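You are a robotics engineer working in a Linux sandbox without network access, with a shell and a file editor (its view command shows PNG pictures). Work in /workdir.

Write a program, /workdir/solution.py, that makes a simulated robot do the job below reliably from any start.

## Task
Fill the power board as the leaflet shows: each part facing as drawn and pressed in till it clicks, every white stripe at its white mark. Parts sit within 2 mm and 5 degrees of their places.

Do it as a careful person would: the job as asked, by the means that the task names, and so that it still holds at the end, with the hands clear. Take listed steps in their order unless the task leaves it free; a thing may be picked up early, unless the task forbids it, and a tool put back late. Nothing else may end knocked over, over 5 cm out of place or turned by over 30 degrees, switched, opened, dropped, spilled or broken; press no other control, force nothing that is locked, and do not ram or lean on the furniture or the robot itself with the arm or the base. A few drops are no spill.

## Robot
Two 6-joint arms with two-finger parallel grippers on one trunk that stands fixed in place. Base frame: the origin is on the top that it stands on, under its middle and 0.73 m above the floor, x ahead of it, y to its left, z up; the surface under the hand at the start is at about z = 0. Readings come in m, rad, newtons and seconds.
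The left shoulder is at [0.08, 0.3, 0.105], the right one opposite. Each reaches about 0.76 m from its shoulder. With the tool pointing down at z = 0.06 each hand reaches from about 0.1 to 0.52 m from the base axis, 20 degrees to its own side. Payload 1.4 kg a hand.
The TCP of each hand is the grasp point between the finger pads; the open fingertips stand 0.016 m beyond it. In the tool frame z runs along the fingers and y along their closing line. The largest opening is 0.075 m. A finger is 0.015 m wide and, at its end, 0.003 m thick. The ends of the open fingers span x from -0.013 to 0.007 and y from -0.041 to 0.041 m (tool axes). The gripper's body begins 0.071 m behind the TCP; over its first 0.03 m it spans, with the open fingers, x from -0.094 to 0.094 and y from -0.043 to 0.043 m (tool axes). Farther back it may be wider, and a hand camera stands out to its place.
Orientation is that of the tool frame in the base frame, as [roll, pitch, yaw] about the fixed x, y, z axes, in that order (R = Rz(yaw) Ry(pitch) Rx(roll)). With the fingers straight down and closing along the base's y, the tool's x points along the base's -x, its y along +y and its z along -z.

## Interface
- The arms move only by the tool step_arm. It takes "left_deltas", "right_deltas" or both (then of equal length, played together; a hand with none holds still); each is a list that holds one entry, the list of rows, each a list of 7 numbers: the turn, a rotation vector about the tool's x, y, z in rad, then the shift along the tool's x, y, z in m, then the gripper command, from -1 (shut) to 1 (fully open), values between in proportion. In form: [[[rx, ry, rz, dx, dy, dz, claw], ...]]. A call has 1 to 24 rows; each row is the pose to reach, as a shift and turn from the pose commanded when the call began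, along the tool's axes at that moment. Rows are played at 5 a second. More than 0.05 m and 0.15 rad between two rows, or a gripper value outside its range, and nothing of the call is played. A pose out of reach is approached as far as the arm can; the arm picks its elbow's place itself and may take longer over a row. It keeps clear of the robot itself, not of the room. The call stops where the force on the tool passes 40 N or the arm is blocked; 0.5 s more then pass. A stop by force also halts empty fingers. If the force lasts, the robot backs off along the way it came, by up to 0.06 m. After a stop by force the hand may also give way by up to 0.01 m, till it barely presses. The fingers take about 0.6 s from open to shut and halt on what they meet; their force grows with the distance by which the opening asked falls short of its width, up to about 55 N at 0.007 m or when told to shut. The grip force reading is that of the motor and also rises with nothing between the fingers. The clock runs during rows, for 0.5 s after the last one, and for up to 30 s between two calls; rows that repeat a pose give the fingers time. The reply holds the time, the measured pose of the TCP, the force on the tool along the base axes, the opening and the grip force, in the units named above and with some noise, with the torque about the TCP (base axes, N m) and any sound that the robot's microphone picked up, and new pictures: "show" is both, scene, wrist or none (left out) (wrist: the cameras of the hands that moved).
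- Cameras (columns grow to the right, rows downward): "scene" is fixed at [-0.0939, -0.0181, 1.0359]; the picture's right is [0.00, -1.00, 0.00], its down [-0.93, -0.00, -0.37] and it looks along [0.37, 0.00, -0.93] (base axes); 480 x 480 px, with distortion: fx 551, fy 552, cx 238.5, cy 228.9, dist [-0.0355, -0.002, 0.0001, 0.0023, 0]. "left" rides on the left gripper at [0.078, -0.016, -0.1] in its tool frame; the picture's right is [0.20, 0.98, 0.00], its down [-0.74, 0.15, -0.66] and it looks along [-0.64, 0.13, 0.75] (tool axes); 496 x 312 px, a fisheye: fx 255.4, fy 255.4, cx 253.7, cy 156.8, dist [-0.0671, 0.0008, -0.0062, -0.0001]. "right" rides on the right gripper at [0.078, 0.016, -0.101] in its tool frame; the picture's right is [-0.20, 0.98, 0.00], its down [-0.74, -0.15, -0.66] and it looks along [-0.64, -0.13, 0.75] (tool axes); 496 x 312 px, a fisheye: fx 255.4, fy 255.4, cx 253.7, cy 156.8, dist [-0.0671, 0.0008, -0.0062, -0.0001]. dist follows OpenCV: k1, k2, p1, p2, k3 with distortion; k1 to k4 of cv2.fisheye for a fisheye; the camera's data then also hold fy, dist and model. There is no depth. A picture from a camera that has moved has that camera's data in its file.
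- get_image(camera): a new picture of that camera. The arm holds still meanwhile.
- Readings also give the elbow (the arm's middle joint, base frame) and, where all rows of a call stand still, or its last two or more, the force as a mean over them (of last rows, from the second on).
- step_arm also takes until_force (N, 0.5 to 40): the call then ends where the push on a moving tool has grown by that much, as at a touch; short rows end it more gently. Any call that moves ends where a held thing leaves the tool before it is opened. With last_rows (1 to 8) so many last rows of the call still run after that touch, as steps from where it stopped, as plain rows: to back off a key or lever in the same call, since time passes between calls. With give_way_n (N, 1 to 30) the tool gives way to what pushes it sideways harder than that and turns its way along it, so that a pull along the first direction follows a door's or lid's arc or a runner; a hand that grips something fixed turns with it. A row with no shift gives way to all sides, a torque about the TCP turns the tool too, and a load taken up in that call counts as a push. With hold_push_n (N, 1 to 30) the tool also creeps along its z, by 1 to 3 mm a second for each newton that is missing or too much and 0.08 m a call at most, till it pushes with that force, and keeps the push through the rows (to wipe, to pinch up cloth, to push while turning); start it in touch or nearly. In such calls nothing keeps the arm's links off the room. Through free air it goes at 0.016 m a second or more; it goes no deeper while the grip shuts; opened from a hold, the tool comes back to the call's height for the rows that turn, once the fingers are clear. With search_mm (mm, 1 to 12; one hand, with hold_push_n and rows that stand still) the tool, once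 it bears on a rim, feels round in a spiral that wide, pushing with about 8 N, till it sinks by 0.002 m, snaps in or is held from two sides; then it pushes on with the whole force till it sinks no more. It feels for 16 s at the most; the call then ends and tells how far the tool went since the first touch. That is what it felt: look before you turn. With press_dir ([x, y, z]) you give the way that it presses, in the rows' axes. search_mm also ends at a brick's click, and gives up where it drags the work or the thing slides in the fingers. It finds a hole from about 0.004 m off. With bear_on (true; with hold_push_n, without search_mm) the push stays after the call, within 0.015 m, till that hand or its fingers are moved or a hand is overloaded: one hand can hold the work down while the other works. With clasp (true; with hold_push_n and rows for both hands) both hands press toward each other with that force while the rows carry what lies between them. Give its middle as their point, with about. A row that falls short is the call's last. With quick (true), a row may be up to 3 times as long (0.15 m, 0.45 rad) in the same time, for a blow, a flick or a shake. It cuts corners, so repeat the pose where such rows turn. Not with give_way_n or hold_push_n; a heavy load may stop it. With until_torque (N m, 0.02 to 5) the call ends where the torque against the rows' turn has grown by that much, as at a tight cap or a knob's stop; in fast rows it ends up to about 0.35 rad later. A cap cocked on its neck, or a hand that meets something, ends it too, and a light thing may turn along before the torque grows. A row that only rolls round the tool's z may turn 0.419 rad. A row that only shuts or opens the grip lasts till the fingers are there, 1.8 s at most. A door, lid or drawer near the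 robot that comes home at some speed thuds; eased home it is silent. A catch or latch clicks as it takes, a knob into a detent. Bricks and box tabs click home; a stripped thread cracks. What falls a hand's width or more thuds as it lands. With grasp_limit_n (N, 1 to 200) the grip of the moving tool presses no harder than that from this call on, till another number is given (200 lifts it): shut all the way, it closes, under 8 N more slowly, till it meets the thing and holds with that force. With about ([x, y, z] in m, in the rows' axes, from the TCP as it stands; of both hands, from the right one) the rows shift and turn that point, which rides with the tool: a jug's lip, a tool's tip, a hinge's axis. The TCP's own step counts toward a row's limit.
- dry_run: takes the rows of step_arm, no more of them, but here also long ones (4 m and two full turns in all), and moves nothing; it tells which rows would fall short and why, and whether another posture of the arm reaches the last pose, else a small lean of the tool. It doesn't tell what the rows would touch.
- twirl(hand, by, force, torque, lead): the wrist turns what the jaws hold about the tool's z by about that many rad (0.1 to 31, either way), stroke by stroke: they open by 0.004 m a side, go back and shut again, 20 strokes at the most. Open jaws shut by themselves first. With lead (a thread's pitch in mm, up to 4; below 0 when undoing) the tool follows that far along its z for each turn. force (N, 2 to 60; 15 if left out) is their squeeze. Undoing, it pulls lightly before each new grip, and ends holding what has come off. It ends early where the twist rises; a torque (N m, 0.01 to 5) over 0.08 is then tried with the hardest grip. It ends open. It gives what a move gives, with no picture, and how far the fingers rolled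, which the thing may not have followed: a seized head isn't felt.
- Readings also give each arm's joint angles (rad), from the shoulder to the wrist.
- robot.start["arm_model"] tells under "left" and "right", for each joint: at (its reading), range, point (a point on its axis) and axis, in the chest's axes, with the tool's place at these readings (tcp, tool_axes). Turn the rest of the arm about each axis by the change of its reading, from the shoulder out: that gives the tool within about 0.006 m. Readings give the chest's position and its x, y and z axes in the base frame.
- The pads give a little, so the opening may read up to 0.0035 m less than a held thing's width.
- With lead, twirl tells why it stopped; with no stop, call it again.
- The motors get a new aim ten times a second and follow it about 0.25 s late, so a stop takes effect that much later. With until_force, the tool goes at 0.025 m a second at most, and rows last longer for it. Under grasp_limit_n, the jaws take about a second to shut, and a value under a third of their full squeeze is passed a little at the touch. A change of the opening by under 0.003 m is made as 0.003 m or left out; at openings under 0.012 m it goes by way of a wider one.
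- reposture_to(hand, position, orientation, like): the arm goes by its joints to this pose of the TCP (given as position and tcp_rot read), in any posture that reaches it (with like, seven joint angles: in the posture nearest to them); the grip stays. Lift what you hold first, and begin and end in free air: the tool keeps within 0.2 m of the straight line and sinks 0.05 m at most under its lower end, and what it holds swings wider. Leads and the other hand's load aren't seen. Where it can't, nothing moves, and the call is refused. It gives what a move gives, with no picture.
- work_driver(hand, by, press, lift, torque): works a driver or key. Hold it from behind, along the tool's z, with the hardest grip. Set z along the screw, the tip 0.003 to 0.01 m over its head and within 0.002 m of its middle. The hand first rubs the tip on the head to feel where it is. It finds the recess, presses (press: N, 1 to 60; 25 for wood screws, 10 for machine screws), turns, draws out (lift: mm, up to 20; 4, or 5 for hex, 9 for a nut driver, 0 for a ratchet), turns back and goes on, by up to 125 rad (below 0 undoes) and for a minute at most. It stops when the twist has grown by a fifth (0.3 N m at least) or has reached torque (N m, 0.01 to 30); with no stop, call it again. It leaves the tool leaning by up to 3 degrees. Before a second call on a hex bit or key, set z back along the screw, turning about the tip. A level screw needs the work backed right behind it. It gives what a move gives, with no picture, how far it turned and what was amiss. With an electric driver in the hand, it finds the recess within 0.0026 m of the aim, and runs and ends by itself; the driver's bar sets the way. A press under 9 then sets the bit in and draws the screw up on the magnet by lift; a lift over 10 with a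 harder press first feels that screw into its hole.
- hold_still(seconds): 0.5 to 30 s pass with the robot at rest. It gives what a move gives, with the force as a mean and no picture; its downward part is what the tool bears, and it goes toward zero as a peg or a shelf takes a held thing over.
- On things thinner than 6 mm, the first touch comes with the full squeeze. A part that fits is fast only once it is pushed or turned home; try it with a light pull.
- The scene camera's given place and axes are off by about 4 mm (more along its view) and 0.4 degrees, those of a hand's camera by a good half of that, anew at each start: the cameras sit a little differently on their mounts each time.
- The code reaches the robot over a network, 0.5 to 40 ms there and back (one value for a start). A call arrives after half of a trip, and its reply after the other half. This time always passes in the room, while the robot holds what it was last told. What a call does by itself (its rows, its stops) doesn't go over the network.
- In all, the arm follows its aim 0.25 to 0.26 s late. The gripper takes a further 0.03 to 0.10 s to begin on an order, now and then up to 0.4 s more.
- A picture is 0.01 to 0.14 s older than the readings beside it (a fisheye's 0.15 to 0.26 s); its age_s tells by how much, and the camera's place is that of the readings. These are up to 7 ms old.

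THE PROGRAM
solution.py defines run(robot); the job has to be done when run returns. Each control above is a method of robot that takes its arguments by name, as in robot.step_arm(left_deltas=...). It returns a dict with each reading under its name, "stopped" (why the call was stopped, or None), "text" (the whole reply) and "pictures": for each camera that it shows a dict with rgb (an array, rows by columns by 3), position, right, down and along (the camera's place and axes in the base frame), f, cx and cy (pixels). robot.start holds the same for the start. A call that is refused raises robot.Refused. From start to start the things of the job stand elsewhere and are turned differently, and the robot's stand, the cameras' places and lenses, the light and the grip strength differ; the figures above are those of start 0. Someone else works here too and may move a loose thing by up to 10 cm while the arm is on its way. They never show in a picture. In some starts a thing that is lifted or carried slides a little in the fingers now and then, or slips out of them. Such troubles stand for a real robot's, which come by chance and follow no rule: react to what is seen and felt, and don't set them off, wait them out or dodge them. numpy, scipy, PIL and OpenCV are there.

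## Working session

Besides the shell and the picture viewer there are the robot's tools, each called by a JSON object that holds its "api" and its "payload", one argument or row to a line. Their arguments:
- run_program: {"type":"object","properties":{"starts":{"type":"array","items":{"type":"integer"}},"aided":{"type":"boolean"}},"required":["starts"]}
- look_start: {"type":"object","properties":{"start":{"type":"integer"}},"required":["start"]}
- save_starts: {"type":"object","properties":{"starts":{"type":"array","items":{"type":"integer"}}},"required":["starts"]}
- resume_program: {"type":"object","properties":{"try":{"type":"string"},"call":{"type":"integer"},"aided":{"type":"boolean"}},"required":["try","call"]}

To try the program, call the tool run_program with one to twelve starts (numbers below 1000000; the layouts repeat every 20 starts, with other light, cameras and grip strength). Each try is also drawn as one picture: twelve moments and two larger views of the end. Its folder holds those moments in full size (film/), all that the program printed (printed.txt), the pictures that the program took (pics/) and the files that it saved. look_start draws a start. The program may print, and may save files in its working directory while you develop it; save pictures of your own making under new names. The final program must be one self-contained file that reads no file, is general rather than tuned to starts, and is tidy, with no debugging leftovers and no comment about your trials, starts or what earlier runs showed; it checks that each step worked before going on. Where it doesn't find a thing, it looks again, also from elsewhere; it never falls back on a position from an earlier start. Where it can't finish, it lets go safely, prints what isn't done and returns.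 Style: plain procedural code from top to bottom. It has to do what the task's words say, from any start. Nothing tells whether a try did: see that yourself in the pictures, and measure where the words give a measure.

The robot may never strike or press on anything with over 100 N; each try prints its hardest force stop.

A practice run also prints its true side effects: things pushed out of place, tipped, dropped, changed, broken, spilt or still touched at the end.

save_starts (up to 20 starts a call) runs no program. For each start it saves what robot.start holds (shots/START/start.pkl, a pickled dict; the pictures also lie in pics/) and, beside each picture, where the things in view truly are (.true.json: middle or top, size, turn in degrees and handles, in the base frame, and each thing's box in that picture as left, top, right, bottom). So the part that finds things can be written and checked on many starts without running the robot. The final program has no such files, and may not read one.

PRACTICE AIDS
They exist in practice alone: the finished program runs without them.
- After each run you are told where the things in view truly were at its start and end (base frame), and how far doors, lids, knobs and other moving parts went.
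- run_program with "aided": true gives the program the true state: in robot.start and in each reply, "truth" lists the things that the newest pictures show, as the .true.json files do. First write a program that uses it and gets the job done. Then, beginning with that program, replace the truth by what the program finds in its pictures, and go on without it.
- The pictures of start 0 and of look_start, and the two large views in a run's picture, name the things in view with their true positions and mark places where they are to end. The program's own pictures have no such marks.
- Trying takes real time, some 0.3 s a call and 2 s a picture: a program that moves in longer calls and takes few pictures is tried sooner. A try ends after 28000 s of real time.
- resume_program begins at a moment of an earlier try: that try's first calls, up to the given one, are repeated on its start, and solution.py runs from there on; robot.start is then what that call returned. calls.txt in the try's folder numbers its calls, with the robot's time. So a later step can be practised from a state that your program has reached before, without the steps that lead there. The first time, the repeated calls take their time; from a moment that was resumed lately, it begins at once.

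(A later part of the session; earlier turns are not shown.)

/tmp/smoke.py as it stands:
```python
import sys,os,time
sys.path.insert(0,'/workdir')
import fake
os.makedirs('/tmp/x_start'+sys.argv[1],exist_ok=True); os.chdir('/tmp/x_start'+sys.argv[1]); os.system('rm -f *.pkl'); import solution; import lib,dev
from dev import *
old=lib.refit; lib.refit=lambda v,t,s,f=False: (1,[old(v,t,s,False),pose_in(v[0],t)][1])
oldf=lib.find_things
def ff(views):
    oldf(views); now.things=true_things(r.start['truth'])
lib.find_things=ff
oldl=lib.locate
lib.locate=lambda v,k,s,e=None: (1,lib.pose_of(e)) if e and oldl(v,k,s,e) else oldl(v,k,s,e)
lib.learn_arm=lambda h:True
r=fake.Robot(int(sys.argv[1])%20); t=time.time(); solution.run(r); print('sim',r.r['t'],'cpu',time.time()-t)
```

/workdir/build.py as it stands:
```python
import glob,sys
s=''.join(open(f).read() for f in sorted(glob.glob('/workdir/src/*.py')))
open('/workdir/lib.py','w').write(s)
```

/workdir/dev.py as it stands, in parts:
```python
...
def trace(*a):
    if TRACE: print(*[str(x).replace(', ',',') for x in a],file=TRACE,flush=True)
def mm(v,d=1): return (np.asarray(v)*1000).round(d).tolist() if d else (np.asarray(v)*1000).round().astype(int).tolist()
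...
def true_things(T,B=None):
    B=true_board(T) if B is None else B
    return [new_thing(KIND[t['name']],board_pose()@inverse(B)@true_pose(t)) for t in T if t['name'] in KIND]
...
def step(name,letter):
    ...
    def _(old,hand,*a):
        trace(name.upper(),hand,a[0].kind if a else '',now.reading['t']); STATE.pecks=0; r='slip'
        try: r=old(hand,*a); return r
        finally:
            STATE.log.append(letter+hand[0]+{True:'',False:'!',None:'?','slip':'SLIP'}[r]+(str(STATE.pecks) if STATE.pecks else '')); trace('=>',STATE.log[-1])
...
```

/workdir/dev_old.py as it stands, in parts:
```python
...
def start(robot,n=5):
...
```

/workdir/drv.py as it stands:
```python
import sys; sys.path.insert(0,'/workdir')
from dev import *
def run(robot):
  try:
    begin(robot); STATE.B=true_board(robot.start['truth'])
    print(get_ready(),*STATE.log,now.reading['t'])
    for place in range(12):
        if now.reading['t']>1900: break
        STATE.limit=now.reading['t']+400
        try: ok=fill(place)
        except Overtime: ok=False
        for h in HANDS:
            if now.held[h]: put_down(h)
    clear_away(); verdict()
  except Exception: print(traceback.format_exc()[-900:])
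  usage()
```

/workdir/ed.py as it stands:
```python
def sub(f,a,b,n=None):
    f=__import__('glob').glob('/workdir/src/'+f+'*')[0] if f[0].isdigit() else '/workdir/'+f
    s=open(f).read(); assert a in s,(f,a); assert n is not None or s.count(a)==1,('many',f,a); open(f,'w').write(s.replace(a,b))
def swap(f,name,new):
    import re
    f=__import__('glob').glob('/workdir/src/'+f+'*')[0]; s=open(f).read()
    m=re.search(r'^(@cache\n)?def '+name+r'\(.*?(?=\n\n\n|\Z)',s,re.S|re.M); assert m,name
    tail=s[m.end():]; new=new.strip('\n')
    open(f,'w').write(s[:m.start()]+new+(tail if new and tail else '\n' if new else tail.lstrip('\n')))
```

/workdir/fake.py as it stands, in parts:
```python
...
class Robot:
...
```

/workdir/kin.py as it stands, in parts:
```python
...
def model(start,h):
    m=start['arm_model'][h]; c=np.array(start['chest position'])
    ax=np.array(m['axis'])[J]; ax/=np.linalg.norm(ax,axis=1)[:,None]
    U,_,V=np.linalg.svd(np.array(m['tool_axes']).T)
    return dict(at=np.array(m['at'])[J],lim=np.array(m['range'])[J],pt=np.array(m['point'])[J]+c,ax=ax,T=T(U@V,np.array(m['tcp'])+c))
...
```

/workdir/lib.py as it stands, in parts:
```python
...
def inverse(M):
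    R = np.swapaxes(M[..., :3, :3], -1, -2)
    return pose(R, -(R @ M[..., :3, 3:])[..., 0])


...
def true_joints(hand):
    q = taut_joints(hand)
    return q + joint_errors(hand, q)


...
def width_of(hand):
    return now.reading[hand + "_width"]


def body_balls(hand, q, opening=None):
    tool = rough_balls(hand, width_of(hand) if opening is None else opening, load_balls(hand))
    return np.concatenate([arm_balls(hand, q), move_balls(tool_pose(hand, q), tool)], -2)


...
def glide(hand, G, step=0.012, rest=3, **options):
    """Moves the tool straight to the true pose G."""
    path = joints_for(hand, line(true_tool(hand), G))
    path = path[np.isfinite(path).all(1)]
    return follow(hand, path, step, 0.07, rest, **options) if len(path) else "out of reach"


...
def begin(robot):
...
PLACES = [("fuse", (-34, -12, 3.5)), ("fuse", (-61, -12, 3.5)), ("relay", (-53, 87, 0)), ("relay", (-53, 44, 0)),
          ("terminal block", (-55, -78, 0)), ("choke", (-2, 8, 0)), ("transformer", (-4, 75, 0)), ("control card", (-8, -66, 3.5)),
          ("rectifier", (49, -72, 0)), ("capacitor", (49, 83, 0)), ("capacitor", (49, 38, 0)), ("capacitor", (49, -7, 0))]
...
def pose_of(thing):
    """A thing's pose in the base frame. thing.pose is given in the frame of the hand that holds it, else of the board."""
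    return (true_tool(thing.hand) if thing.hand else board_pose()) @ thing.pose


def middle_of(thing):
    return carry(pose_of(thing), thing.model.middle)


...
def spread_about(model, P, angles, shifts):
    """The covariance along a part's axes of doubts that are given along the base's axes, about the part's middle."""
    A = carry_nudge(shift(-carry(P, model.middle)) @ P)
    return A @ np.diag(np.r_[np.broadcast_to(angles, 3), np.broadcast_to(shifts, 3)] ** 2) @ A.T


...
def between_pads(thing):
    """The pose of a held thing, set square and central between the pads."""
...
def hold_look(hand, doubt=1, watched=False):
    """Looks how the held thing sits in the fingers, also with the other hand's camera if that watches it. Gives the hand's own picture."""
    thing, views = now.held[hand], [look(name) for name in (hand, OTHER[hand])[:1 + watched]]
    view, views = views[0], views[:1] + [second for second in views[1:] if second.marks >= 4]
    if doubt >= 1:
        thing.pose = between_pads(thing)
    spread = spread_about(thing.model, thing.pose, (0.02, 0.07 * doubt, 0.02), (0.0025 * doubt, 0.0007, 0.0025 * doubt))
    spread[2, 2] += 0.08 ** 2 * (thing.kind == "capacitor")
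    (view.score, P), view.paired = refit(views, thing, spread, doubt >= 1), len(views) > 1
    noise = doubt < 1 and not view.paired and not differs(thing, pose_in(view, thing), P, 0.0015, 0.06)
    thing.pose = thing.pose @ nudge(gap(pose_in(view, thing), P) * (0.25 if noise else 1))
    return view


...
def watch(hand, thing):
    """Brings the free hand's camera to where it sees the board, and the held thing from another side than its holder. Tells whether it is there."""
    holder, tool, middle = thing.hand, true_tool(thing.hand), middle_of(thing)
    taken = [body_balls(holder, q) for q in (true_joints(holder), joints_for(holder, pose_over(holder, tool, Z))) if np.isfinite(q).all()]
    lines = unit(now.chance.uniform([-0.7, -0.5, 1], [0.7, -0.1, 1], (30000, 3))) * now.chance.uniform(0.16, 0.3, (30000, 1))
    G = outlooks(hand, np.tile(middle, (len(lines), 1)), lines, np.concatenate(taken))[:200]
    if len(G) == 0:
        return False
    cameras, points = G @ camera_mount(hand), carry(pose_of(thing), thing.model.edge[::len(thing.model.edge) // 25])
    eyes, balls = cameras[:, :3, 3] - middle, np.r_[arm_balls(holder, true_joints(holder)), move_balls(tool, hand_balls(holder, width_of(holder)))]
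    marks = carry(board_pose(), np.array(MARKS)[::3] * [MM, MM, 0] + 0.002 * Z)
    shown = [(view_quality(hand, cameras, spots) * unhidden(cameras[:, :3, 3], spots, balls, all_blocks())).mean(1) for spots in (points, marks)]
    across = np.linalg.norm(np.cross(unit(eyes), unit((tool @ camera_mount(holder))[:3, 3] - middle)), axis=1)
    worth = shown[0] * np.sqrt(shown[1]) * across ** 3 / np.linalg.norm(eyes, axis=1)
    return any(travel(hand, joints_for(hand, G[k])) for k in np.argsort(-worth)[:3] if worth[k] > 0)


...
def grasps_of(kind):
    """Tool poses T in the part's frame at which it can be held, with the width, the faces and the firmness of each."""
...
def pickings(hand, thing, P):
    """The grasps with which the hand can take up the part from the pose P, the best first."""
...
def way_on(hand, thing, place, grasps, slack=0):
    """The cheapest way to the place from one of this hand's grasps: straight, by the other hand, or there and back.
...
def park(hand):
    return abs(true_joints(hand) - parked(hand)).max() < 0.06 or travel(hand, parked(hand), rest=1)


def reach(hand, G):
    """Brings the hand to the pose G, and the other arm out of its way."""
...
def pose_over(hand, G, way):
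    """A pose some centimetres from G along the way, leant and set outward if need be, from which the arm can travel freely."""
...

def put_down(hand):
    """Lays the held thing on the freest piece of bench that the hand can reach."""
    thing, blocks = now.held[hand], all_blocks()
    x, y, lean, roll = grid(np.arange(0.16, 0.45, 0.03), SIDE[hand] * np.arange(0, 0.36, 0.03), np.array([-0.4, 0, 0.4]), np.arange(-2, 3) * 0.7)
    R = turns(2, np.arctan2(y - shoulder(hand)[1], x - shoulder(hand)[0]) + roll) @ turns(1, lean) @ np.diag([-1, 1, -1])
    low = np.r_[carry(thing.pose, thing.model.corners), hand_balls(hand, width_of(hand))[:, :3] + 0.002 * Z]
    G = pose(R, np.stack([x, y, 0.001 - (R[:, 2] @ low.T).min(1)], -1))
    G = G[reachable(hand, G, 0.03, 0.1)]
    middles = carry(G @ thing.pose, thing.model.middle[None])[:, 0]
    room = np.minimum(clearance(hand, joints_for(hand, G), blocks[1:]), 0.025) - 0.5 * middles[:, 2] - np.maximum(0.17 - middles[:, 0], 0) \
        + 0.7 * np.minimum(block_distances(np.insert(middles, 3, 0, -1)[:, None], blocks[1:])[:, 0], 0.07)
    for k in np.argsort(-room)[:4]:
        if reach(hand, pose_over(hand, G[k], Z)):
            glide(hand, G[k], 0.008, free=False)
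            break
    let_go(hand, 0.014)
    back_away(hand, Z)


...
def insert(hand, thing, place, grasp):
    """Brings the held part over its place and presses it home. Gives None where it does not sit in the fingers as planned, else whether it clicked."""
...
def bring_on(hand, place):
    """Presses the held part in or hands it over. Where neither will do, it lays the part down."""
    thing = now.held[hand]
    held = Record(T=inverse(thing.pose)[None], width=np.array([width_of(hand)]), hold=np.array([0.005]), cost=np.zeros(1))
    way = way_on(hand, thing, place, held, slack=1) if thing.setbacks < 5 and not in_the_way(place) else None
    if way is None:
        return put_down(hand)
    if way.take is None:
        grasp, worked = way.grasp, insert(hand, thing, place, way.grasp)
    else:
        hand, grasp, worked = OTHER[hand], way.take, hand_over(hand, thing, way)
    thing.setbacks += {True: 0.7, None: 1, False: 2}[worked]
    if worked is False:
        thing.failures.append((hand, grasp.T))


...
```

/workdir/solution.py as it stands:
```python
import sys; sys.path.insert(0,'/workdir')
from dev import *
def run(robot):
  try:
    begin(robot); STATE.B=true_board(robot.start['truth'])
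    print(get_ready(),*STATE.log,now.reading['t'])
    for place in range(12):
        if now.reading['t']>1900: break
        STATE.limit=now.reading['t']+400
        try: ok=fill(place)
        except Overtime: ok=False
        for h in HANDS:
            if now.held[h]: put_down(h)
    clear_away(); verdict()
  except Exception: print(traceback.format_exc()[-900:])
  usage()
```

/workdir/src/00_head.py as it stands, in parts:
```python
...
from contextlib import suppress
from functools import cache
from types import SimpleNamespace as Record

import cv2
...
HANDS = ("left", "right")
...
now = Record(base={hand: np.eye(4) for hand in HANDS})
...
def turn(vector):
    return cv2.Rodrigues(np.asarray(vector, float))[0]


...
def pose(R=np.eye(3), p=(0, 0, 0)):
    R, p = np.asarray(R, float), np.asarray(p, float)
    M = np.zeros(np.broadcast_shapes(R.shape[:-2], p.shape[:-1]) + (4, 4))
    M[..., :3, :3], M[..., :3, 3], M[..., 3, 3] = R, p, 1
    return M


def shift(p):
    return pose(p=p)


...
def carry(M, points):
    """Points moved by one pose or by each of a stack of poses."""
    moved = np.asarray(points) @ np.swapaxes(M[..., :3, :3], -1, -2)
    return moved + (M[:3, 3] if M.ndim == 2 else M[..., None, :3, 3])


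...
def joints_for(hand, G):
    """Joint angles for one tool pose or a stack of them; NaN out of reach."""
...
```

```bash
cd /workdir; sed -n 1,30p src/00_head.py; cat > /tmp/e.py <<'EOF'
from ed import *
sub('45','''    if doubt >= 1:
        thing.pose = between_pads(thing)
    spread = spread_about(thing.model, thing.pose, (0.02, 0.07 * doubt, 0.02), (0.0025 * doubt, 0.0007, 0.0025 * doubt))
''','''    may_skew = doubt >= 1 and thing.kind == "control card" and width_of(hand) > 0.036
    if doubt >= 1 and not may_skew:
        thing.pose = between_pads(thing)
    spread = spread_about(thing.model, thing.pose, (0.07, 0.12, 0.07) if may_skew else (0.02, 0.07 * doubt, 0.02), (0.0025 * doubt, 0.0007, 0.0025 * doubt))
''')
sub('45','''    taken = [body_balls(holder, q) for q in (true_joints(holder), joints_for(holder, pose_over(holder, tool, Z))) if np.isfinite(q).all()]
''','''    stages = joints_for(holder, np.array([tool, shift(-0.015 * Z) @ tool, pose_over(holder, tool, Z)]))
    taken = [body_balls(holder, q) + [0, 0, 0, 0.012] for q in (true_joints(holder), *stages[1:]) if np.isfinite(q).all()]
''')
sub('45','''    stages = joints_for(holder, np.array([tool, shift(-0.015 * Z) @ tool, pose_over(holder, tool, Z)]))
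    taken = [body_balls(holder, q) + [0, 0, 0, 0.012] for q in (true_joints(holder), *stages[1:]) if np.isfinite(q).all()]
''','''    stages = joints_for(holder, np.array([shift(-0.015 * Z) @ tool, pose_over(holder, tool, Z)]))
    taken = [body_balls(holder, q) + [0, 0, 0, 0.012] for q in (true_joints(holder), *stages) if np.isfinite(q).all()]
''')
sub('60','''def put_down(hand):
    """Lays the held thing on the freest piece of bench that the hand can reach."""''','''def lies_handy(fuse, P, place):
    """Whether a fuse that is let go at the pose P can be taken from the bench straight to the place."""
    flat = pose(turn(np.arctan2(-P[0, 1], P[1, 1]) * Z), carry(P, fuse.model.middle) * [1, 1, 0])
    return any(way_on(hand, fuse, place, pickings(hand, fuse, flat)) for hand in HANDS)


def put_down(hand, place=None):
    """Lays the held thing on the freest piece of bench that the hand can reach; a fuse, so that it can go on to the place."""''')
sub('60','''    for k in np.argsort(-room)[:4]:
        if reach(hand, pose_over(hand, G[k], Z)):
            glide(hand, G[k], 0.008, free=False)
            break
''','''    G = G[np.argsort(-room)]
    handy = (M for M in G[:120:4] if place is not None and thing.kind == PLACES[place][0] == "fuse" and lies_handy(thing, M @ thing.pose, place))
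    for M in [*islice(handy, 2), *G[:4]]:
        if reach(hand, pose_over(hand, M, Z)):
            glide(hand, M, 0.008, free=False)
            break
''')
sub('70','return put_down(hand)','return put_down(hand, place)')
sub('00','from functools import cache\n','from functools import cache\nfrom itertools import islice\n')
sub('dev.py',"trace(name.upper(),hand,a[0].kind if a else '',now.reading['t'])","trace(name.upper(),hand,getattr(a[0],'kind','') if a else '',now.reading['t'])")
EOF
PYTHONPATH=. python /tmp/e.py && python build.py; cat offl.py | head -40
```

```text
"""Fills the power board: finds each part, turns it upright from hand to hand and presses it home."""
from contextlib import suppress
from functools import cache
from types import SimpleNamespace as Record

import cv2
import numpy as np
from scipy import ndimage
from scipy.linalg import block_diag
from scipy.spatial import ConvexHull
from scipy.spatial.transform import Rotation

MM = 0.001
HANDS = ("left", "right")
SIDE = {"left": 1, "right": -1}
OTHER = {"left": "right", "right": "left"}
X, Y, Z = np.eye(3)
now = Record(base={hand: np.eye(4) for hand in HANDS})


# ---------------------------------------------------------------- geometry

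def turn(vector):
    return cv2.Rodrigues(np.asarray(vector, float))[0]


def turn_vector(R):
    v = np.array([R[2, 1] - R[1, 2], R[0, 2] - R[2, 0], R[1, 0] - R[0, 1]]) / 2
    sine, cosine = np.linalg.norm(v), (np.trace(R) - 1) / 2
    if cosine < -0.95:
# offline helpers: rebuild logged views
from dev import *
def stream(path):
    with open(path,'rb') as f:
        while f.peek(1):
            try: yield pickle.load(f)
            except EOFError: return
def revive(d,but=None):
    v=Record(hand=d['hand'],lens=d['lens'],marks=d['marks'],rgb=d['rgb'].astype(np.float32),camera=d['camera'],balls=d['balls'],truth=d['truth'],board=d['board'],things=d['things'],tag=d['tag'])
    v.grey=v.rgb[...,:2].mean(-1); prepare(v); return v
def occlude(v,P,model):
    c=carry(P,model.middle)
    blocks=[b for k,Q,h,p in v.things if np.linalg.norm(carry(Q,model_of(k).middle)-c)>.012 for b in thing_blocks(Record(kind=k),Q)]
    v.depth=depth_image(v,v.balls,blocks)
def true_flip(v,kind,P):
    """index of the flip of P that agrees with the truth, or None"""
    m=model_of(kind); c=carry(P,m.middle); T=[t for t in v.truth if KIND.get(t['name'])==kind]
    if not T: return None
    t=min(T,key=lambda t:np.linalg.norm(t['centre']-c))
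    if np.linalg.norm(t['centre']-c)>.015: return None
    Q=P@flips_of(kind)
    yaw=np.degrees(np.arctan2(-Q[:,1,1],-Q[:,0,1])); tilt=np.degrees(np.arccos(Q[:,2,2].clip(-1,1)))
    e=abs((yaw-t['yaw']+180)%360-180)*np.hypot(Q[:,0,1],Q[:,1,1])+abs(tilt-t['tilt'])*2
    if t['centre'][2]<.024 and abs(t['tilt']-90)<3: e=e+30*(Q[:,2,0]<0)
    o=np.argsort(e)
    return o[0] if e[o[0]]<25 and e[o[1]]-e[o[0]]>20 else None
def survey(run):
    """views of a logged survey, and the true things"""
    V=[]
    for vd in stream(f"runs/{run.replace('_','_start')}/views.pkl"):
        if not any(w in vd['tag'] for w in('find_board','learn_arm','run','sweep','search')): break
        V.append(vd)
    set_errors(V[-1]['errors']); now.things=[]; now.chance=np.random.default_rng(0); now.unseen=[]; now.lost=[]
    T={}
    for vd in V:
        for t in vd['truth']: T[t['name'],tuple(np.round(t['centre'],2))]=t
    B=true_board(list(T.values())); truth=[]
    for t in T.values():
        if t['name'] in KIND and all(np.linalg.norm(np.subtract(t['centre'],o['centre']))>.01 for o in truth): truth.append(t)
    truth=[Record(kind=KIND[t['name']],t=t,P=board_pose()@inverse(B)@true_pose(t),c=carry(board_pose()@inverse(B),np.array(t['centre']))) for t in truth]
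```

```bash
cd /workdir; cat > /tmp/t.py <<'EOF'
import sys,time
sys.path.insert(0,'/workdir')
import fake
from dev import *
import lib
for s in (8,3):
    r=fake.Robot(s); begin(r); now.things=true_things(r.start['truth']); now.unseen=[]
    for h in HANDS: park(h)
    f=[t for t in now.things if t.kind=='fuse'][0]
    for hand in HANDS:
        g=grasps_of('fuse'); k=np.flatnonzero((g.width<0.03)&(g.T[:,2,2]<-0.99))[0]
        now.held[hand]=f; f.hand=hand; f.pose=inverse(g.T[k]); now.gripped[hand]=0.0
        t=time.time(); put_down(hand,0); print(s,hand,round(time.time()-t,1),mm(middle_of(f),0), [bool(way_on(h,f,0,pickings(h,f,pose(turn(np.arctan2(-pose_of(f)[0,1],pose_of(f)[1,1])*Z),middle_of(f)*[1,1,0])))) for h in HANDS])
        park(hand)
EOF
PYTHONPATH=.:$PYTHONPATH python /tmp/t.py; time PYTHONPATH=.:$PYTHONPATH python /tmp/smoke.py 3 2>&1 | tail -20
```

```text
8 left 0.4 [423, 331, 11] [True, False]
8 right 0.3 [183, -239, 12] [True, True]
3 left 0.4 [214, 341, 4] [True, False]
3 right 0.3 [246, -192, 4] [True, True]
True S12+13-gre S10+13-gre 107.30000000000001
0 fus E1.0 E1.0 Pl top 0N Il2 59s 
1 fus Pr top Ir!2 E1.0(126/79) E1.0(126/79) E1.0(126/79) E1.0(126/79) lose-fus S4+13-gre E1.0 E1.0 Pl top 7N Il2 158s 
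2 rel E1.0 E1.0(5/180) Pl Hl 0N Ir1 76s 
3 rel Pl Hl 7N Ir2 70s 
4 ter E1.0 Pr Hr 12N Il1 70s 
5 cho E1.0 Pr Hr 12N Il1 67s 
6 tra E1.0(5/180) Pl Hl Hr 12N Il1 96s 
7 con E1.0 Pr Hr 12N Il1 61s 
8 rec E1.0 Pr Hr 0N Il1 58s 
9 cap E1.0 E1.0 E1.0 Pr Hr 0N Il1 79s 
10 cap Pl Hl 7N Ir2 64s 
11 cap Pl Hl 0N Ir1 58s 
VERDICT 0fus:d129z-24a-79t81 1fus:d124z-24a-79t81 2rel:d202z-21a-61t90 3rel:d217z-21a-61t90 4ter:d77z-20a-24t90 5cho:d106z-26a21t95 6tra:d373z-15a-24t139 7con:d176z-26a-147t90 8rec:d272z-25a-94t90 9cap:d76z-25a70t90 10cap:d85z-25a70t90 11cap:d113z-25a70t90
t1026 cpu135 mem536
sim 1026.0 cpu 106.21001648902893
real	1m46.639s
user	2m9.539s
sys	0m5.270s
```

```bash
cd /workdir; cp lib.py solution.py; grep -n "open(\|import " solution.py
```

```text
2:from contextlib import suppress
3:from functools import cache
4:from itertools import islice
5:from types import SimpleNamespace as Record
7:import cv2
8:import numpy as np
9:from scipy import ndimage
10:from scipy.linalg import block_diag
11:from scipy.spatial import ConvexHull
12:from scipy.spatial.transform import Rotation
```

{"api": "run_program", "payload": {
  "starts": [116,118,101,111,102,103,113,119]
}}

```text
start 116: the program ran to its end; ended at 1480 s after 933 calls; force stops 1, the hardest at 40 N; side effects: none; picture: runs/027_start116/film.png
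truly, at the start (base frame, m): striped capacitor middle [0.237, -0.12, 0.018], turned -132.0 degrees; striped capacitor middle [0.135, 0.007, 0.018], turned -21.0 degrees; striped capacitor middle [0.223, -0.258, 0.018], turned 162.0 degrees; board relay middle [0.478, -0.109, 0.008], turned 160.0 degrees; board relay middle [0.473, 0.134, 0.008], turned -17.0 degrees; ring choke middle [0.455, -0.301, 0.008], turned 108.0 degrees; finned rectifier middle [0.267, -0.493, 0.013], turned 78.0 degrees; board transformer middle [0.153, -0.273, 0.022], turned 28.0 degrees; terminal block middle [0.463, -0.196, 0.008], turned -100.0 degrees; cartridge fuse middle [0.132, -0.434, 0.005], turned 103.0 degrees; cartridge fuse middle [0.138, -0.349, 0.005], turned 144.0 degrees; control card middle [0.514, -0.438, 0.006], turned 94.0 degrees; push rivet middle [0.24, -0.617, 0.014], turned -90.0 degrees; push rivet middle [0.24, -0.662, 0.014], turned -90.0 degrees; rivet rack middle [0.24, -0.64, 0.008], turned -90.0 degrees; gas nozzle middle [0.36, 0.2, 0.039], turned -90.0 degrees
truly, at the end (base frame, m): striped capacitor middle [0.399, -0.162, 0.043], turned -90.0 degrees; striped capacitor middle [0.399, -0.117, 0.043], turned -90.0 degrees; striped capacitor middle [0.399, -0.207, 0.043], turned -90.0 degrees; board relay middle [0.298, -0.156, 0.029], turned -90.0 degrees; board relay middle [0.297, -0.113, 0.029], turned -90.0 degrees; ring choke middle [0.348, -0.192, 0.034], turned 90.0 degrees; finned rectifier middle [0.4, -0.272, 0.038], turned -90.0 degrees; board transformer middle [0.346, -0.125, 0.037], turned -91.0 degrees; terminal block middle [0.295, -0.278, 0.028], turned -90.0 degrees; cartridge fuse middle [0.316, -0.212, 0.029], turned 90.0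 degrees; cartridge fuse middle [0.289, -0.212, 0.029], turned -90.0 degrees; control card middle [0.337, -0.266, 0.044], turned -90.0 degrees; gas diffuser middle [0.26, 0.4, 0.011], turned -90.0 degrees; grey parts pad middle [0.35, -0.405, 0.011], turned -90.0 degrees; copper contact tip middle [0.26, 0.255, 0.021], turned -90.0 degrees; push rivet middle [0.24, -0.572, 0.014], turned -90.0 degrees
Every part has clicked into its place.

start 118: the program ran to its end; ended at 1260 s after 907 calls; force stops 0; side effects: none; picture: runs/027_start118/film.png
truly, at the start (base frame, m): striped capacitor middle [0.292, 0.563, 0.018], turned 41.0 degrees; striped capacitor middle [0.161, 0.376, 0.018], turned 3.0 degrees; striped capacitor middle [0.512, 0.182, 0.017], turned -175.0 degrees; board relay middle [0.157, 0.465, 0.008], turned -136.0 degrees; board relay middle [0.226, 0.158, 0.008], turned -74.0 degrees; ring choke middle [0.174, 0.322, 0.008], turned 78.0 degrees; finned rectifier middle [0.15, 0.171, 0.013], turned 20.0 degrees; board transformer middle [0.149, 0.082, 0.022], turned 41.0 degrees; terminal block middle [0.494, 0.007, 0.008], turned 60.0 degrees; cartridge fuse middle [0.472, 0.273, 0.005], turned 48.0 degrees; cartridge fuse middle [0.177, -0.047, 0.005], turned 76.0 degrees; control card middle [0.506, -0.107, 0.006], turned 160.0 degrees; fan rotor middle [0.395, -0.365, 0.012], turned -90.0 degrees; fan housing middle [0.36, -0.205, 0.021], turned -90.0 degrees; pink parts pad middle [0.35, 0.405, 0.006], turned -90.0 degrees; push rivet middle [0.24, -0.307, 0.014], turned -90.0 degrees
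truly, at the end (base frame, m): striped capacitor middle [0.292, 0.563, 0.018], turned 41.0 degrees; striped capacitor middle [0.161, 0.376, 0.018], turned 3.0 degrees; striped capacitor middle [0.512, 0.182, 0.017], turned -175.0 degrees; board relay middle [0.157, 0.465, 0.008], turned -136.0 degrees; board relay middle [0.226, 0.158, 0.008], turned -74.0 degrees; finned rectifier middle [0.15, 0.171, 0.013], turned 20.0 degrees; board transformer middle [0.149, 0.082, 0.022], turned 41.0 degrees; terminal block middle [0.494, 0.007, 0.008], turned 60.0 degrees; cartridge fuse middle [0.316, 0.189, 0.029], turned 90.0 degrees; cartridge fuse middle [0.083, -0.011, 0.005], turned 160.0 degrees; control card middle [0.506, -0.107, 0.006], turned 160.0 degrees; shaft cap middle [0.27, -0.39, 0.006], turned -90.0 degrees; pink parts pad middle [0.35, 0.405, 0.006], turned -90.0 degrees; finger guard middle [0.35, -0.515, 0.014], turned -90.0 degrees; fan rotor middle [0.395, -0.365, 0.012], turned -90.0 degrees; push rivet middle [0.24, -0.307, 0.014], turned -90.0 degrees
Not fitted: fuse, relay, relay, terminal block, choke, transformer, control card, rectifier, capacitor, capacitor, capacitor

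start 101: the program ran to its end; ended at 1281 s after 800 calls; force stops 0; side effects: none; picture: runs/027_start101/film.png
truly, at the start (base frame, m): striped capacitor middle [0.246, 0.125, 0.018], turned -151.0 degrees; striped capacitor middle [0.405, 0.138, 0.018], turned -82.0 degrees; striped capacitor middle [0.5, -0.094, 0.018], turned -42.0 degrees; board relay middle [0.242, -0.255, 0.008], turned 117.0 degrees; board relay middle [0.113, -0.045, 0.008], turned -50.0 degrees; ring choke middle [0.173, -0.254, 0.008], turned -97.0 degrees; finned rectifier middle [0.499, -0.508, 0.013], turned -16.0 degrees; board transformer middle [0.323, -0.488, 0.019], turned -5.0 degrees; terminal block middle [0.195, -0.341, 0.008], turned 57.0 degrees; cartridge fuse middle [0.476, -0.147, 0.005], turned 34.0 degrees; cartridge fuse middle [0.224, -0.148, 0.005], turned 156.0 degrees; control card middle [0.463, -0.294, 0.006], turned 154.0 degrees; gas nozzle middle [0.36, 0.2, 0.039], turned -90.0 degrees; grey parts pad middle [0.35, -0.405, 0.011], turned -90.0 degrees; copper contact tip middle [0.26, 0.255, 0.021], turned -90.0 degrees; contact tip rack middle [0.26, 0.255, 0.006], turned -90.0 degrees
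truly, at the end (base frame, m): striped capacitor middle [0.4, -0.117, 0.043], turned -90.0 degrees; striped capacitor middle [0.399, -0.162, 0.043], turned -90.0 degrees; striped capacitor middle [0.399, -0.207, 0.043], turned -90.0 degrees; board relay middle [0.297, -0.156, 0.029], turned -90.0 degrees; board relay middle [0.297, -0.113, 0.029], turned -90.0 degrees; ring choke middle [0.348, -0.192, 0.034], turned 91.0 degrees; finned rectifier middle [0.4, -0.272, 0.038], turned -90.0 degrees; board transformer middle [0.346, -0.125, 0.037], turned -91.0 degrees; terminal block middle [0.295, -0.278, 0.028], turned -90.0 degrees; cartridge fuse middle [0.289, -0.212, 0.029], turned -90.0 degrees; cartridge fuse middle [0.316, -0.212, 0.029], turned 90.0 degrees; control card middle [0.337, -0.266, 0.044], turned -90.0 degrees; gas diffuser middle [0.26, 0.4, 0.011], turned -90.0 degrees; grey parts pad middle [0.35, -0.405, 0.011], turned -90.0 degrees; push rivet middle [0.24, -0.572, 0.014], turned -90.0 degrees; copper contact tip middle [0.26, 0.255, 0.021], turned -90.0 degrees
Every part has clicked into its place.

start 111: the program ran to its end; ended at 1230 s after 776 calls; force stops 0; side effects: none; picture: runs/027_start111/film.png
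truly, at the start (base frame, m): striped capacitor middle [0.449, 0.23, 0.022], turned -43.0 degrees; striped capacitor middle [0.443, 0.42, 0.018], turned -163.0 degrees; striped capacitor middle [0.195, 0.338, 0.018], turned 116.0 degrees; board relay middle [0.188, 0.147, 0.008], turned 161.0 degrees; board relay middle [0.235, 0.239, 0.012], turned -77.0 degrees; ring choke middle [0.244, 0.026, 0.008], turned 42.0 degrees; finned rectifier middle [0.188, -0.174, 0.013], turned -168.0 degrees; board transformer middle [0.16, 0.009, 0.022], turned -91.0 degrees; terminal block middle [0.204, -0.052, 0.008], turned -163.0 degrees; cartridge fuse middle [0.289, -0.207, 0.005], turned -75.0 degrees; cartridge fuse middle [0.513, -0.203, 0.005], turned -108.0 degrees; control card middle [0.446, 0.134, 0.011], turned 19.0 degrees; fan housing middle [0.36, -0.305, 0.021], turned -90.0 degrees; pink parts pad middle [0.35, 0.305, 0.006], turned -90.0 degrees; push rivet middle [0.24, -0.272, 0.014], turned -90.0 degrees; push rivet middle [0.24, -0.317, 0.014], turned -90.0 degrees
truly, at the end (base frame, m): striped capacitor middle [0.399, 0.138, 0.043], turned -90.0 degrees; striped capacitor middle [0.399, 0.183, 0.043], turned -90.0 degrees; striped capacitor middle [0.399, 0.093, 0.043], turned -90.0 degrees; board relay middle [0.297, 0.187, 0.029], turned -90.0 degrees; board relay middle [0.297, 0.144, 0.029], turned -90.0 degrees; ring choke middle [0.348, 0.108, 0.034], turned 90.0 degrees; finned rectifier middle [0.4, 0.028, 0.038], turned -91.0 degrees; board transformer middle [0.346, 0.175, 0.037], turned -90.0 degrees; terminal block middle [0.295, 0.022, 0.028], turned -89.0 degrees; cartridge fuse middle [0.289, 0.088, 0.029], turned 90.0 degrees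; cartridge fuse middle [0.316, 0.088, 0.029], turned -90.0 degrees; control card middle [0.337, 0.034, 0.044], turned -90.0 degrees; push rivet middle [0.24, -0.407, 0.014], turned -90.0 degrees; gas nozzle middle [0.36, 0.5, 0.039], turned -90.0 degrees; push rivet middle [0.24, -0.362, 0.014], turned -90.0 degrees; shaft cap middle [0.27, -0.49, 0.006], turned -90.0 degrees
Every part has clicked into its place.

start 102: the program ran to its end; ended at 1305 s after 804 calls; force stops 0; side effects: none; picture: runs/027_start102/film.png
truly, at the start (base frame, m): striped capacitor middle [0.058, 0.123, 0.018], turned 173.0 degrees; striped capacitor middle [0.319, 0.362, 0.018], turned -11.0 degrees; striped capacitor middle [0.233, 0.357, 0.017], turned 2.0 degrees; board relay middle [0.431, 0.145, 0.008], turned -176.0 degrees; board relay middle [0.147, 0.145, 0.008], turned -21.0 degrees; ring choke middle [0.113, 0.065, 0.008], turned -111.0 degrees; finned rectifier middle [0.079, -0.076, 0.013], turned 133.0 degrees; board transformer middle [0.238, -0.256, 0.016], turned 175.0 degrees; terminal block middle [0.461, -0.238, 0.008], turned -3.0 degrees; cartridge fuse middle [0.218, -0.187, 0.017], turned -102.0 degrees; cartridge fuse middle [0.222, 0.181, 0.005], turned -12.0 degrees; control card middle [0.196, 0.048, 0.011], turned -138.0 degrees; fan housing middle [0.31, -0.355, 0.021], turned -90.0 degrees; pink parts pad middle [0.3, 0.255, 0.006], turned -90.0 degrees; gas nozzle middle [0.31, 0.45, 0.039], turned -90.0 degrees; grey parts pad middle [0.312, -0.139, 0.011], turned -94.0 degrees
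truly, at the end (base frame, m): striped capacitor middle [0.349, 0.043, 0.043], turned -90.0 degrees; striped capacitor middle [0.349, 0.088, 0.043], turned -90.0 degrees; striped capacitor middle [0.349, 0.133, 0.043], turned -90.0 degrees; board relay middle [0.247, 0.137, 0.029], turned -90.0 degrees; board relay middle [0.247, 0.094, 0.029], turned -90.0 degrees; ring choke middle [0.298, 0.058, 0.034], turned 91.0 degrees; finned rectifier middle [0.35, -0.022, 0.038], turned -89.0 degrees; board transformer middle [0.296, 0.125, 0.037], turned -90.0 degrees; terminal block middle [0.245, -0.028, 0.028], turned -91.0 degrees; cartridge fuse middle [0.266, 0.038, 0.029], turned -90.0 degrees; cartridge fuse middle [0.239, 0.039, 0.029], turned -90.0 degrees; control card middle [0.287, -0.016, 0.044], turned -90.0 degrees; gas nozzle middle [0.31, 0.45, 0.039], turned -90.0 degrees; fan housing middle [0.31, -0.355, 0.021], turned -90.0 degrees; push rivet middle [0.19, -0.412, 0.014], turned -90.0 degrees; push rivet middle [0.19, -0.457, 0.014], turned -90.0 degrees
Every part has clicked into its place.

start 103: the program ran to its end; ended at 1327 s after 886 calls; force stops 0; side effects: none; picture: runs/027_start103/film.png
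truly, at the start (base frame, m): striped capacitor middle [0.474, 0.431, 0.018], turned -116.0 degrees; striped capacitor middle [0.475, 0.177, 0.018], turned -20.0 degrees; striped capacitor middle [0.198, 0.132, 0.018], turned 17.0 degrees; board relay middle [0.492, 0.24, 0.008], turned -151.0 degrees; board relay middle [0.391, 0.406, 0.008], turned -13.0 degrees; ring choke middle [0.454, 0.106, 0.008], turned -69.0 degrees; finned rectifier middle [0.254, -0.202, 0.013], turned 176.0 degrees; board transformer middle [0.087, -0.094, 0.022], turned -114.0 degrees; terminal block middle [0.223, 0.049, 0.008], turned -114.0 degrees; cartridge fuse middle [0.276, -0.035, 0.005], turned 11.0 degrees; cartridge fuse middle [0.218, 0.229, 0.005], turned -70.0 degrees; control card middle [0.394, -0.132, 0.018], turned 123.0 degrees; fan housing middle [0.36, -0.305, 0.021], turned -90.0 degrees; pink parts pad middle [0.35, 0.305, 0.006], turned -90.0 degrees; push rivet middle [0.24, -0.272, 0.014], turned -90.0 degrees; push rivet middle [0.24, -0.317, 0.014], turned -90.0 degrees
truly, at the end (base frame, m): striped capacitor middle [0.399, 0.138, 0.043], turned -90.0 degrees; striped capacitor middle [0.399, 0.093, 0.043], turned -90.0 degrees; striped capacitor middle [0.399, 0.183, 0.043], turned -90.0 degrees; board relay middle [0.297, 0.187, 0.029], turned -90.0 degrees; board relay middle [0.297, 0.144, 0.029], turned -90.0 degrees; ring choke middle [0.348, 0.108, 0.034], turned 91.0 degrees; finned rectifier middle [0.4, 0.028, 0.038], turned -90.0 degrees; board transformer middle [0.346, 0.175, 0.037], turned -90.0 degrees; terminal block middle [0.295, 0.022, 0.028], turned -89.0 degrees; cartridge fuse middle [0.289, 0.088, 0.029], turned 90.0 degrees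; cartridge fuse middle [0.316, 0.088, 0.029], turned -90.0 degrees; control card middle [0.337, 0.034, 0.044], turned -90.0 degrees; push rivet middle [0.24, -0.407, 0.014], turned -90.0 degrees; push rivet middle [0.24, -0.362, 0.014], turned -90.0 degrees; shaft cap middle [0.27, -0.49, 0.006], turned -90.0 degrees; rivet rack middle [0.24, -0.34, 0.008], turned -90.0 degrees
Every part has clicked into its place.

start 113: the program ran to its end; ended at 1327 s after 872 calls; force stops 1, the hardest at 40 N; side effects: none; picture: runs/027_start113/film.png
truly, at the start (base frame, m): striped capacitor middle [0.452, 0.328, 0.018], turned 166.0 degrees; striped capacitor middle [0.162, 0.268, 0.018], turned 171.0 degrees; striped capacitor middle [0.131, 0.056, 0.018], turned 119.0 degrees; board relay middle [0.198, -0.025, 0.008], turned -171.0 degrees; board relay middle [0.477, -0.082, 0.008], turned -165.0 degrees; ring choke middle [0.185, 0.148, 0.008], turned 117.0 degrees; finned rectifier middle [0.236, -0.096, 0.013], turned 143.0 degrees; board transformer middle [0.225, -0.195, 0.022], turned 67.0 degrees; terminal block middle [0.545, -0.306, 0.008], turned -157.0 degrees; cartridge fuse middle [0.487, -0.24, 0.017], turned 125.0 degrees; cartridge fuse middle [0.217, -0.295, 0.005], turned -58.0 degrees; control card middle [0.343, -0.299, 0.006], turned -96.0 degrees; gas nozzle middle [0.36, 0.4, 0.039], turned -90.0 degrees; pink parts pad middle [0.35, 0.205, 0.006], turned -90.0 degrees; grey parts pad middle [0.399, -0.195, 0.011], turned -88.0 degrees; fan housing middle [0.36, -0.405, 0.021], turned -90.0 degrees
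truly, at the end (base frame, m): striped capacitor middle [0.399, 0.038, 0.043], turned -90.0 degrees; striped capacitor middle [0.399, -0.007, 0.043], turned -90.0 degrees; striped capacitor middle [0.399, 0.083, 0.043], turned -90.0 degrees; board relay middle [0.297, 0.044, 0.029], turned -90.0 degrees; board relay middle [0.297, 0.087, 0.029], turned -90.0 degrees; ring choke middle [0.348, 0.008, 0.034], turned 90.0 degrees; finned rectifier middle [0.4, -0.072, 0.038], turned -90.0 degrees; board transformer middle [0.346, 0.075, 0.037], turned -90.0 degrees; terminal block middle [0.295, -0.078, 0.028], turned -90.0 degrees; cartridge fuse middle [0.316, -0.012, 0.029], turned 90.0 degrees; cartridge fuse middle [0.289, -0.012, 0.029], turned -90.0 degrees; control card middle [0.337, -0.066, 0.044], turned -90.0 degrees; fan housing middle [0.36, -0.405, 0.021], turned -90.0 degrees; push rivet middle [0.24, -0.417, 0.014], turned -90.0 degrees; push rivet middle [0.24, -0.372, 0.014], turned -90.0 degrees; push rivet middle [0.24, -0.462, 0.014], turned -90.0 degrees
Every part has clicked into its place.

start 119: the program ran to its end; ended at 1225 s after 772 calls; force stops 1, the hardest at 40 N; side effects: none; picture: runs/027_start119/film.png
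truly, at the start (base frame, m): striped capacitor middle [0.464, 0.052, 0.018], turned 54.0 degrees; striped capacitor middle [0.492, 0.379, 0.018], turned -34.0 degrees; striped capacitor middle [0.185, 0.277, 0.018], turned -24.0 degrees; board relay middle [0.199, 0.156, 0.008], turned -127.0 degrees; board relay middle [0.476, 0.198, 0.008], turned 11.0 degrees; ring choke middle [0.411, 0.383, 0.013], turned 12.0 degrees; finned rectifier middle [0.137, -0.109, 0.013], turned 3.0 degrees; board transformer middle [0.171, -0.012, 0.022], turned 10.0 degrees; terminal block middle [0.501, -0.069, 0.008], turned -72.0 degrees; cartridge fuse middle [0.254, -0.021, 0.005], turned 133.0 degrees; cartridge fuse middle [0.151, 0.165, 0.005], turned 103.0 degrees; control card middle [0.313, -0.128, 0.018], turned -91.0 degrees; fan housing middle [0.36, -0.305, 0.021], turned -90.0 degrees; pink parts pad middle [0.35, 0.305, 0.006], turned -90.0 degrees; push rivet middle [0.24, -0.272, 0.014], turned -90.0 degrees; push rivet middle [0.24, -0.317, 0.014], turned -90.0 degrees
truly, at the end (base frame, m): striped capacitor middle [0.399, 0.183, 0.043], turned -90.0 degrees; striped capacitor middle [0.399, 0.093, 0.043], turned -90.0 degrees; striped capacitor middle [0.399, 0.138, 0.043], turned -90.0 degrees; board relay middle [0.297, 0.187, 0.029], turned -90.0 degrees; board relay middle [0.297, 0.144, 0.029], turned -90.0 degrees; ring choke middle [0.348, 0.108, 0.034], turned -91.0 degrees; finned rectifier middle [0.4, 0.028, 0.038], turned -90.0 degrees; board transformer middle [0.346, 0.175, 0.037], turned -91.0 degrees; terminal block middle [0.295, 0.022, 0.028], turned -91.0 degrees; cartridge fuse middle [0.316, 0.088, 0.029], turned -90.0 degrees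; cartridge fuse middle [0.289, 0.088, 0.029], turned 90.0 degrees; control card middle [0.337, 0.034, 0.044], turned -90.0 degrees; push rivet middle [0.24, -0.407, 0.014], turned -90.0 degrees; push rivet middle [0.24, -0.362, 0.014], turned -90.0 degrees; shaft cap middle [0.27, -0.49, 0.006], turned -90.0 degrees; rivet rack middle [0.24, -0.34, 0.008], turned -90.0 degrees
Every part has clicked into its place.
```

```bash
cd /workdir; ls runs/027_start118 | head; wc -l runs/027_start118/calls.txt; head -c 1500 runs/027_start118/calls.txt; ls runs/027_start118/pics | wc -l; ls runs/027_start118/pics | head
```

```text
calls.txt
film
film.png
pics
printed.txt
solution.py
839 runs/027_start118/calls.txt
1 0.8 s reposture_to
2 2.5 s step_arm
3 3.2 s reposture_to
4 4.9 s step_arm
5 4.9 s get_image
6 7.8 s step_arm
7 9.3 s step_arm
8 9.3 s get_image
9 11.8 s step_arm
10 13.5 s step_arm
11 13.5 s get_image
12 16.6 s step_arm
13 16.6 s get_image
14 19.2 s step_arm
15 21.3 s step_arm
16 21.3 s get_image
17 23.4 s step_arm
18 23.4 s get_image
19 25.9 s step_arm
20 28.5 s step_arm
21 30.4 s step_arm
22 30.4 s get_image
23 33.1 s step_arm
24 35.4 s step_arm
25 35.4 s get_image
26 38.2 s step_arm
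27 38.2 s get_image
28 40.9 s step_arm
29 40.9 s get_image
30 43.6 s step_arm
31 43.6 s get_image
32 46.8 s step_arm
33 46.8 s get_image
34 50.4 s step_arm
35 50.4 s get_image
36 53.8 s step_arm
37 55.9 s step_arm
38 55.9 s get_image
39 58.0 s step_arm
40 60.6 s step_arm
41 62.3 s step_arm
42 62.3 s get_image
43 65.0 s step_arm
44 66.3 s step_arm
45 69.0 s step_arm
46 69.0 s get_image
47 71.5 s step_arm
48 73.8 s step_arm
49 75.7 s step_arm
50 75.7 s get_image
51 78.2 s step_arm
52 79.7 s step_arm
53 82.6 s step_arm
54 82.6 s get_image
55 84.9 s step_arm
56 84.9 s get_image
57 87.4 s step_arm
58 90.4 s step_arm
59 90.4 s get_image
60 93.5 s step_arm
61 93.5 s get_image
62 96.2 s step_arm
63 98.8 s step_arm
64 98.8 s get_image
65 101.0 s step_arm
66 104.3 s step_arm
67 104.3 s get_image
68 107.2 s step_arm
69 109.7 s step_arm
70 109.7 s get_image
71 132.6 s step_arm
72 132.6 s get_image
73 135.1 s step_arm
74 137.2 s step_arm
75 137.2 s get_image
76 141.3 s step_arm
77 141.3 s get_image
78 144360
000_left.json
000_left.png
000_right.json
000_right.png
000_scene.json
000_scene.png
005_scene.json
005_scene.png
008_left.json
008_left.png
```

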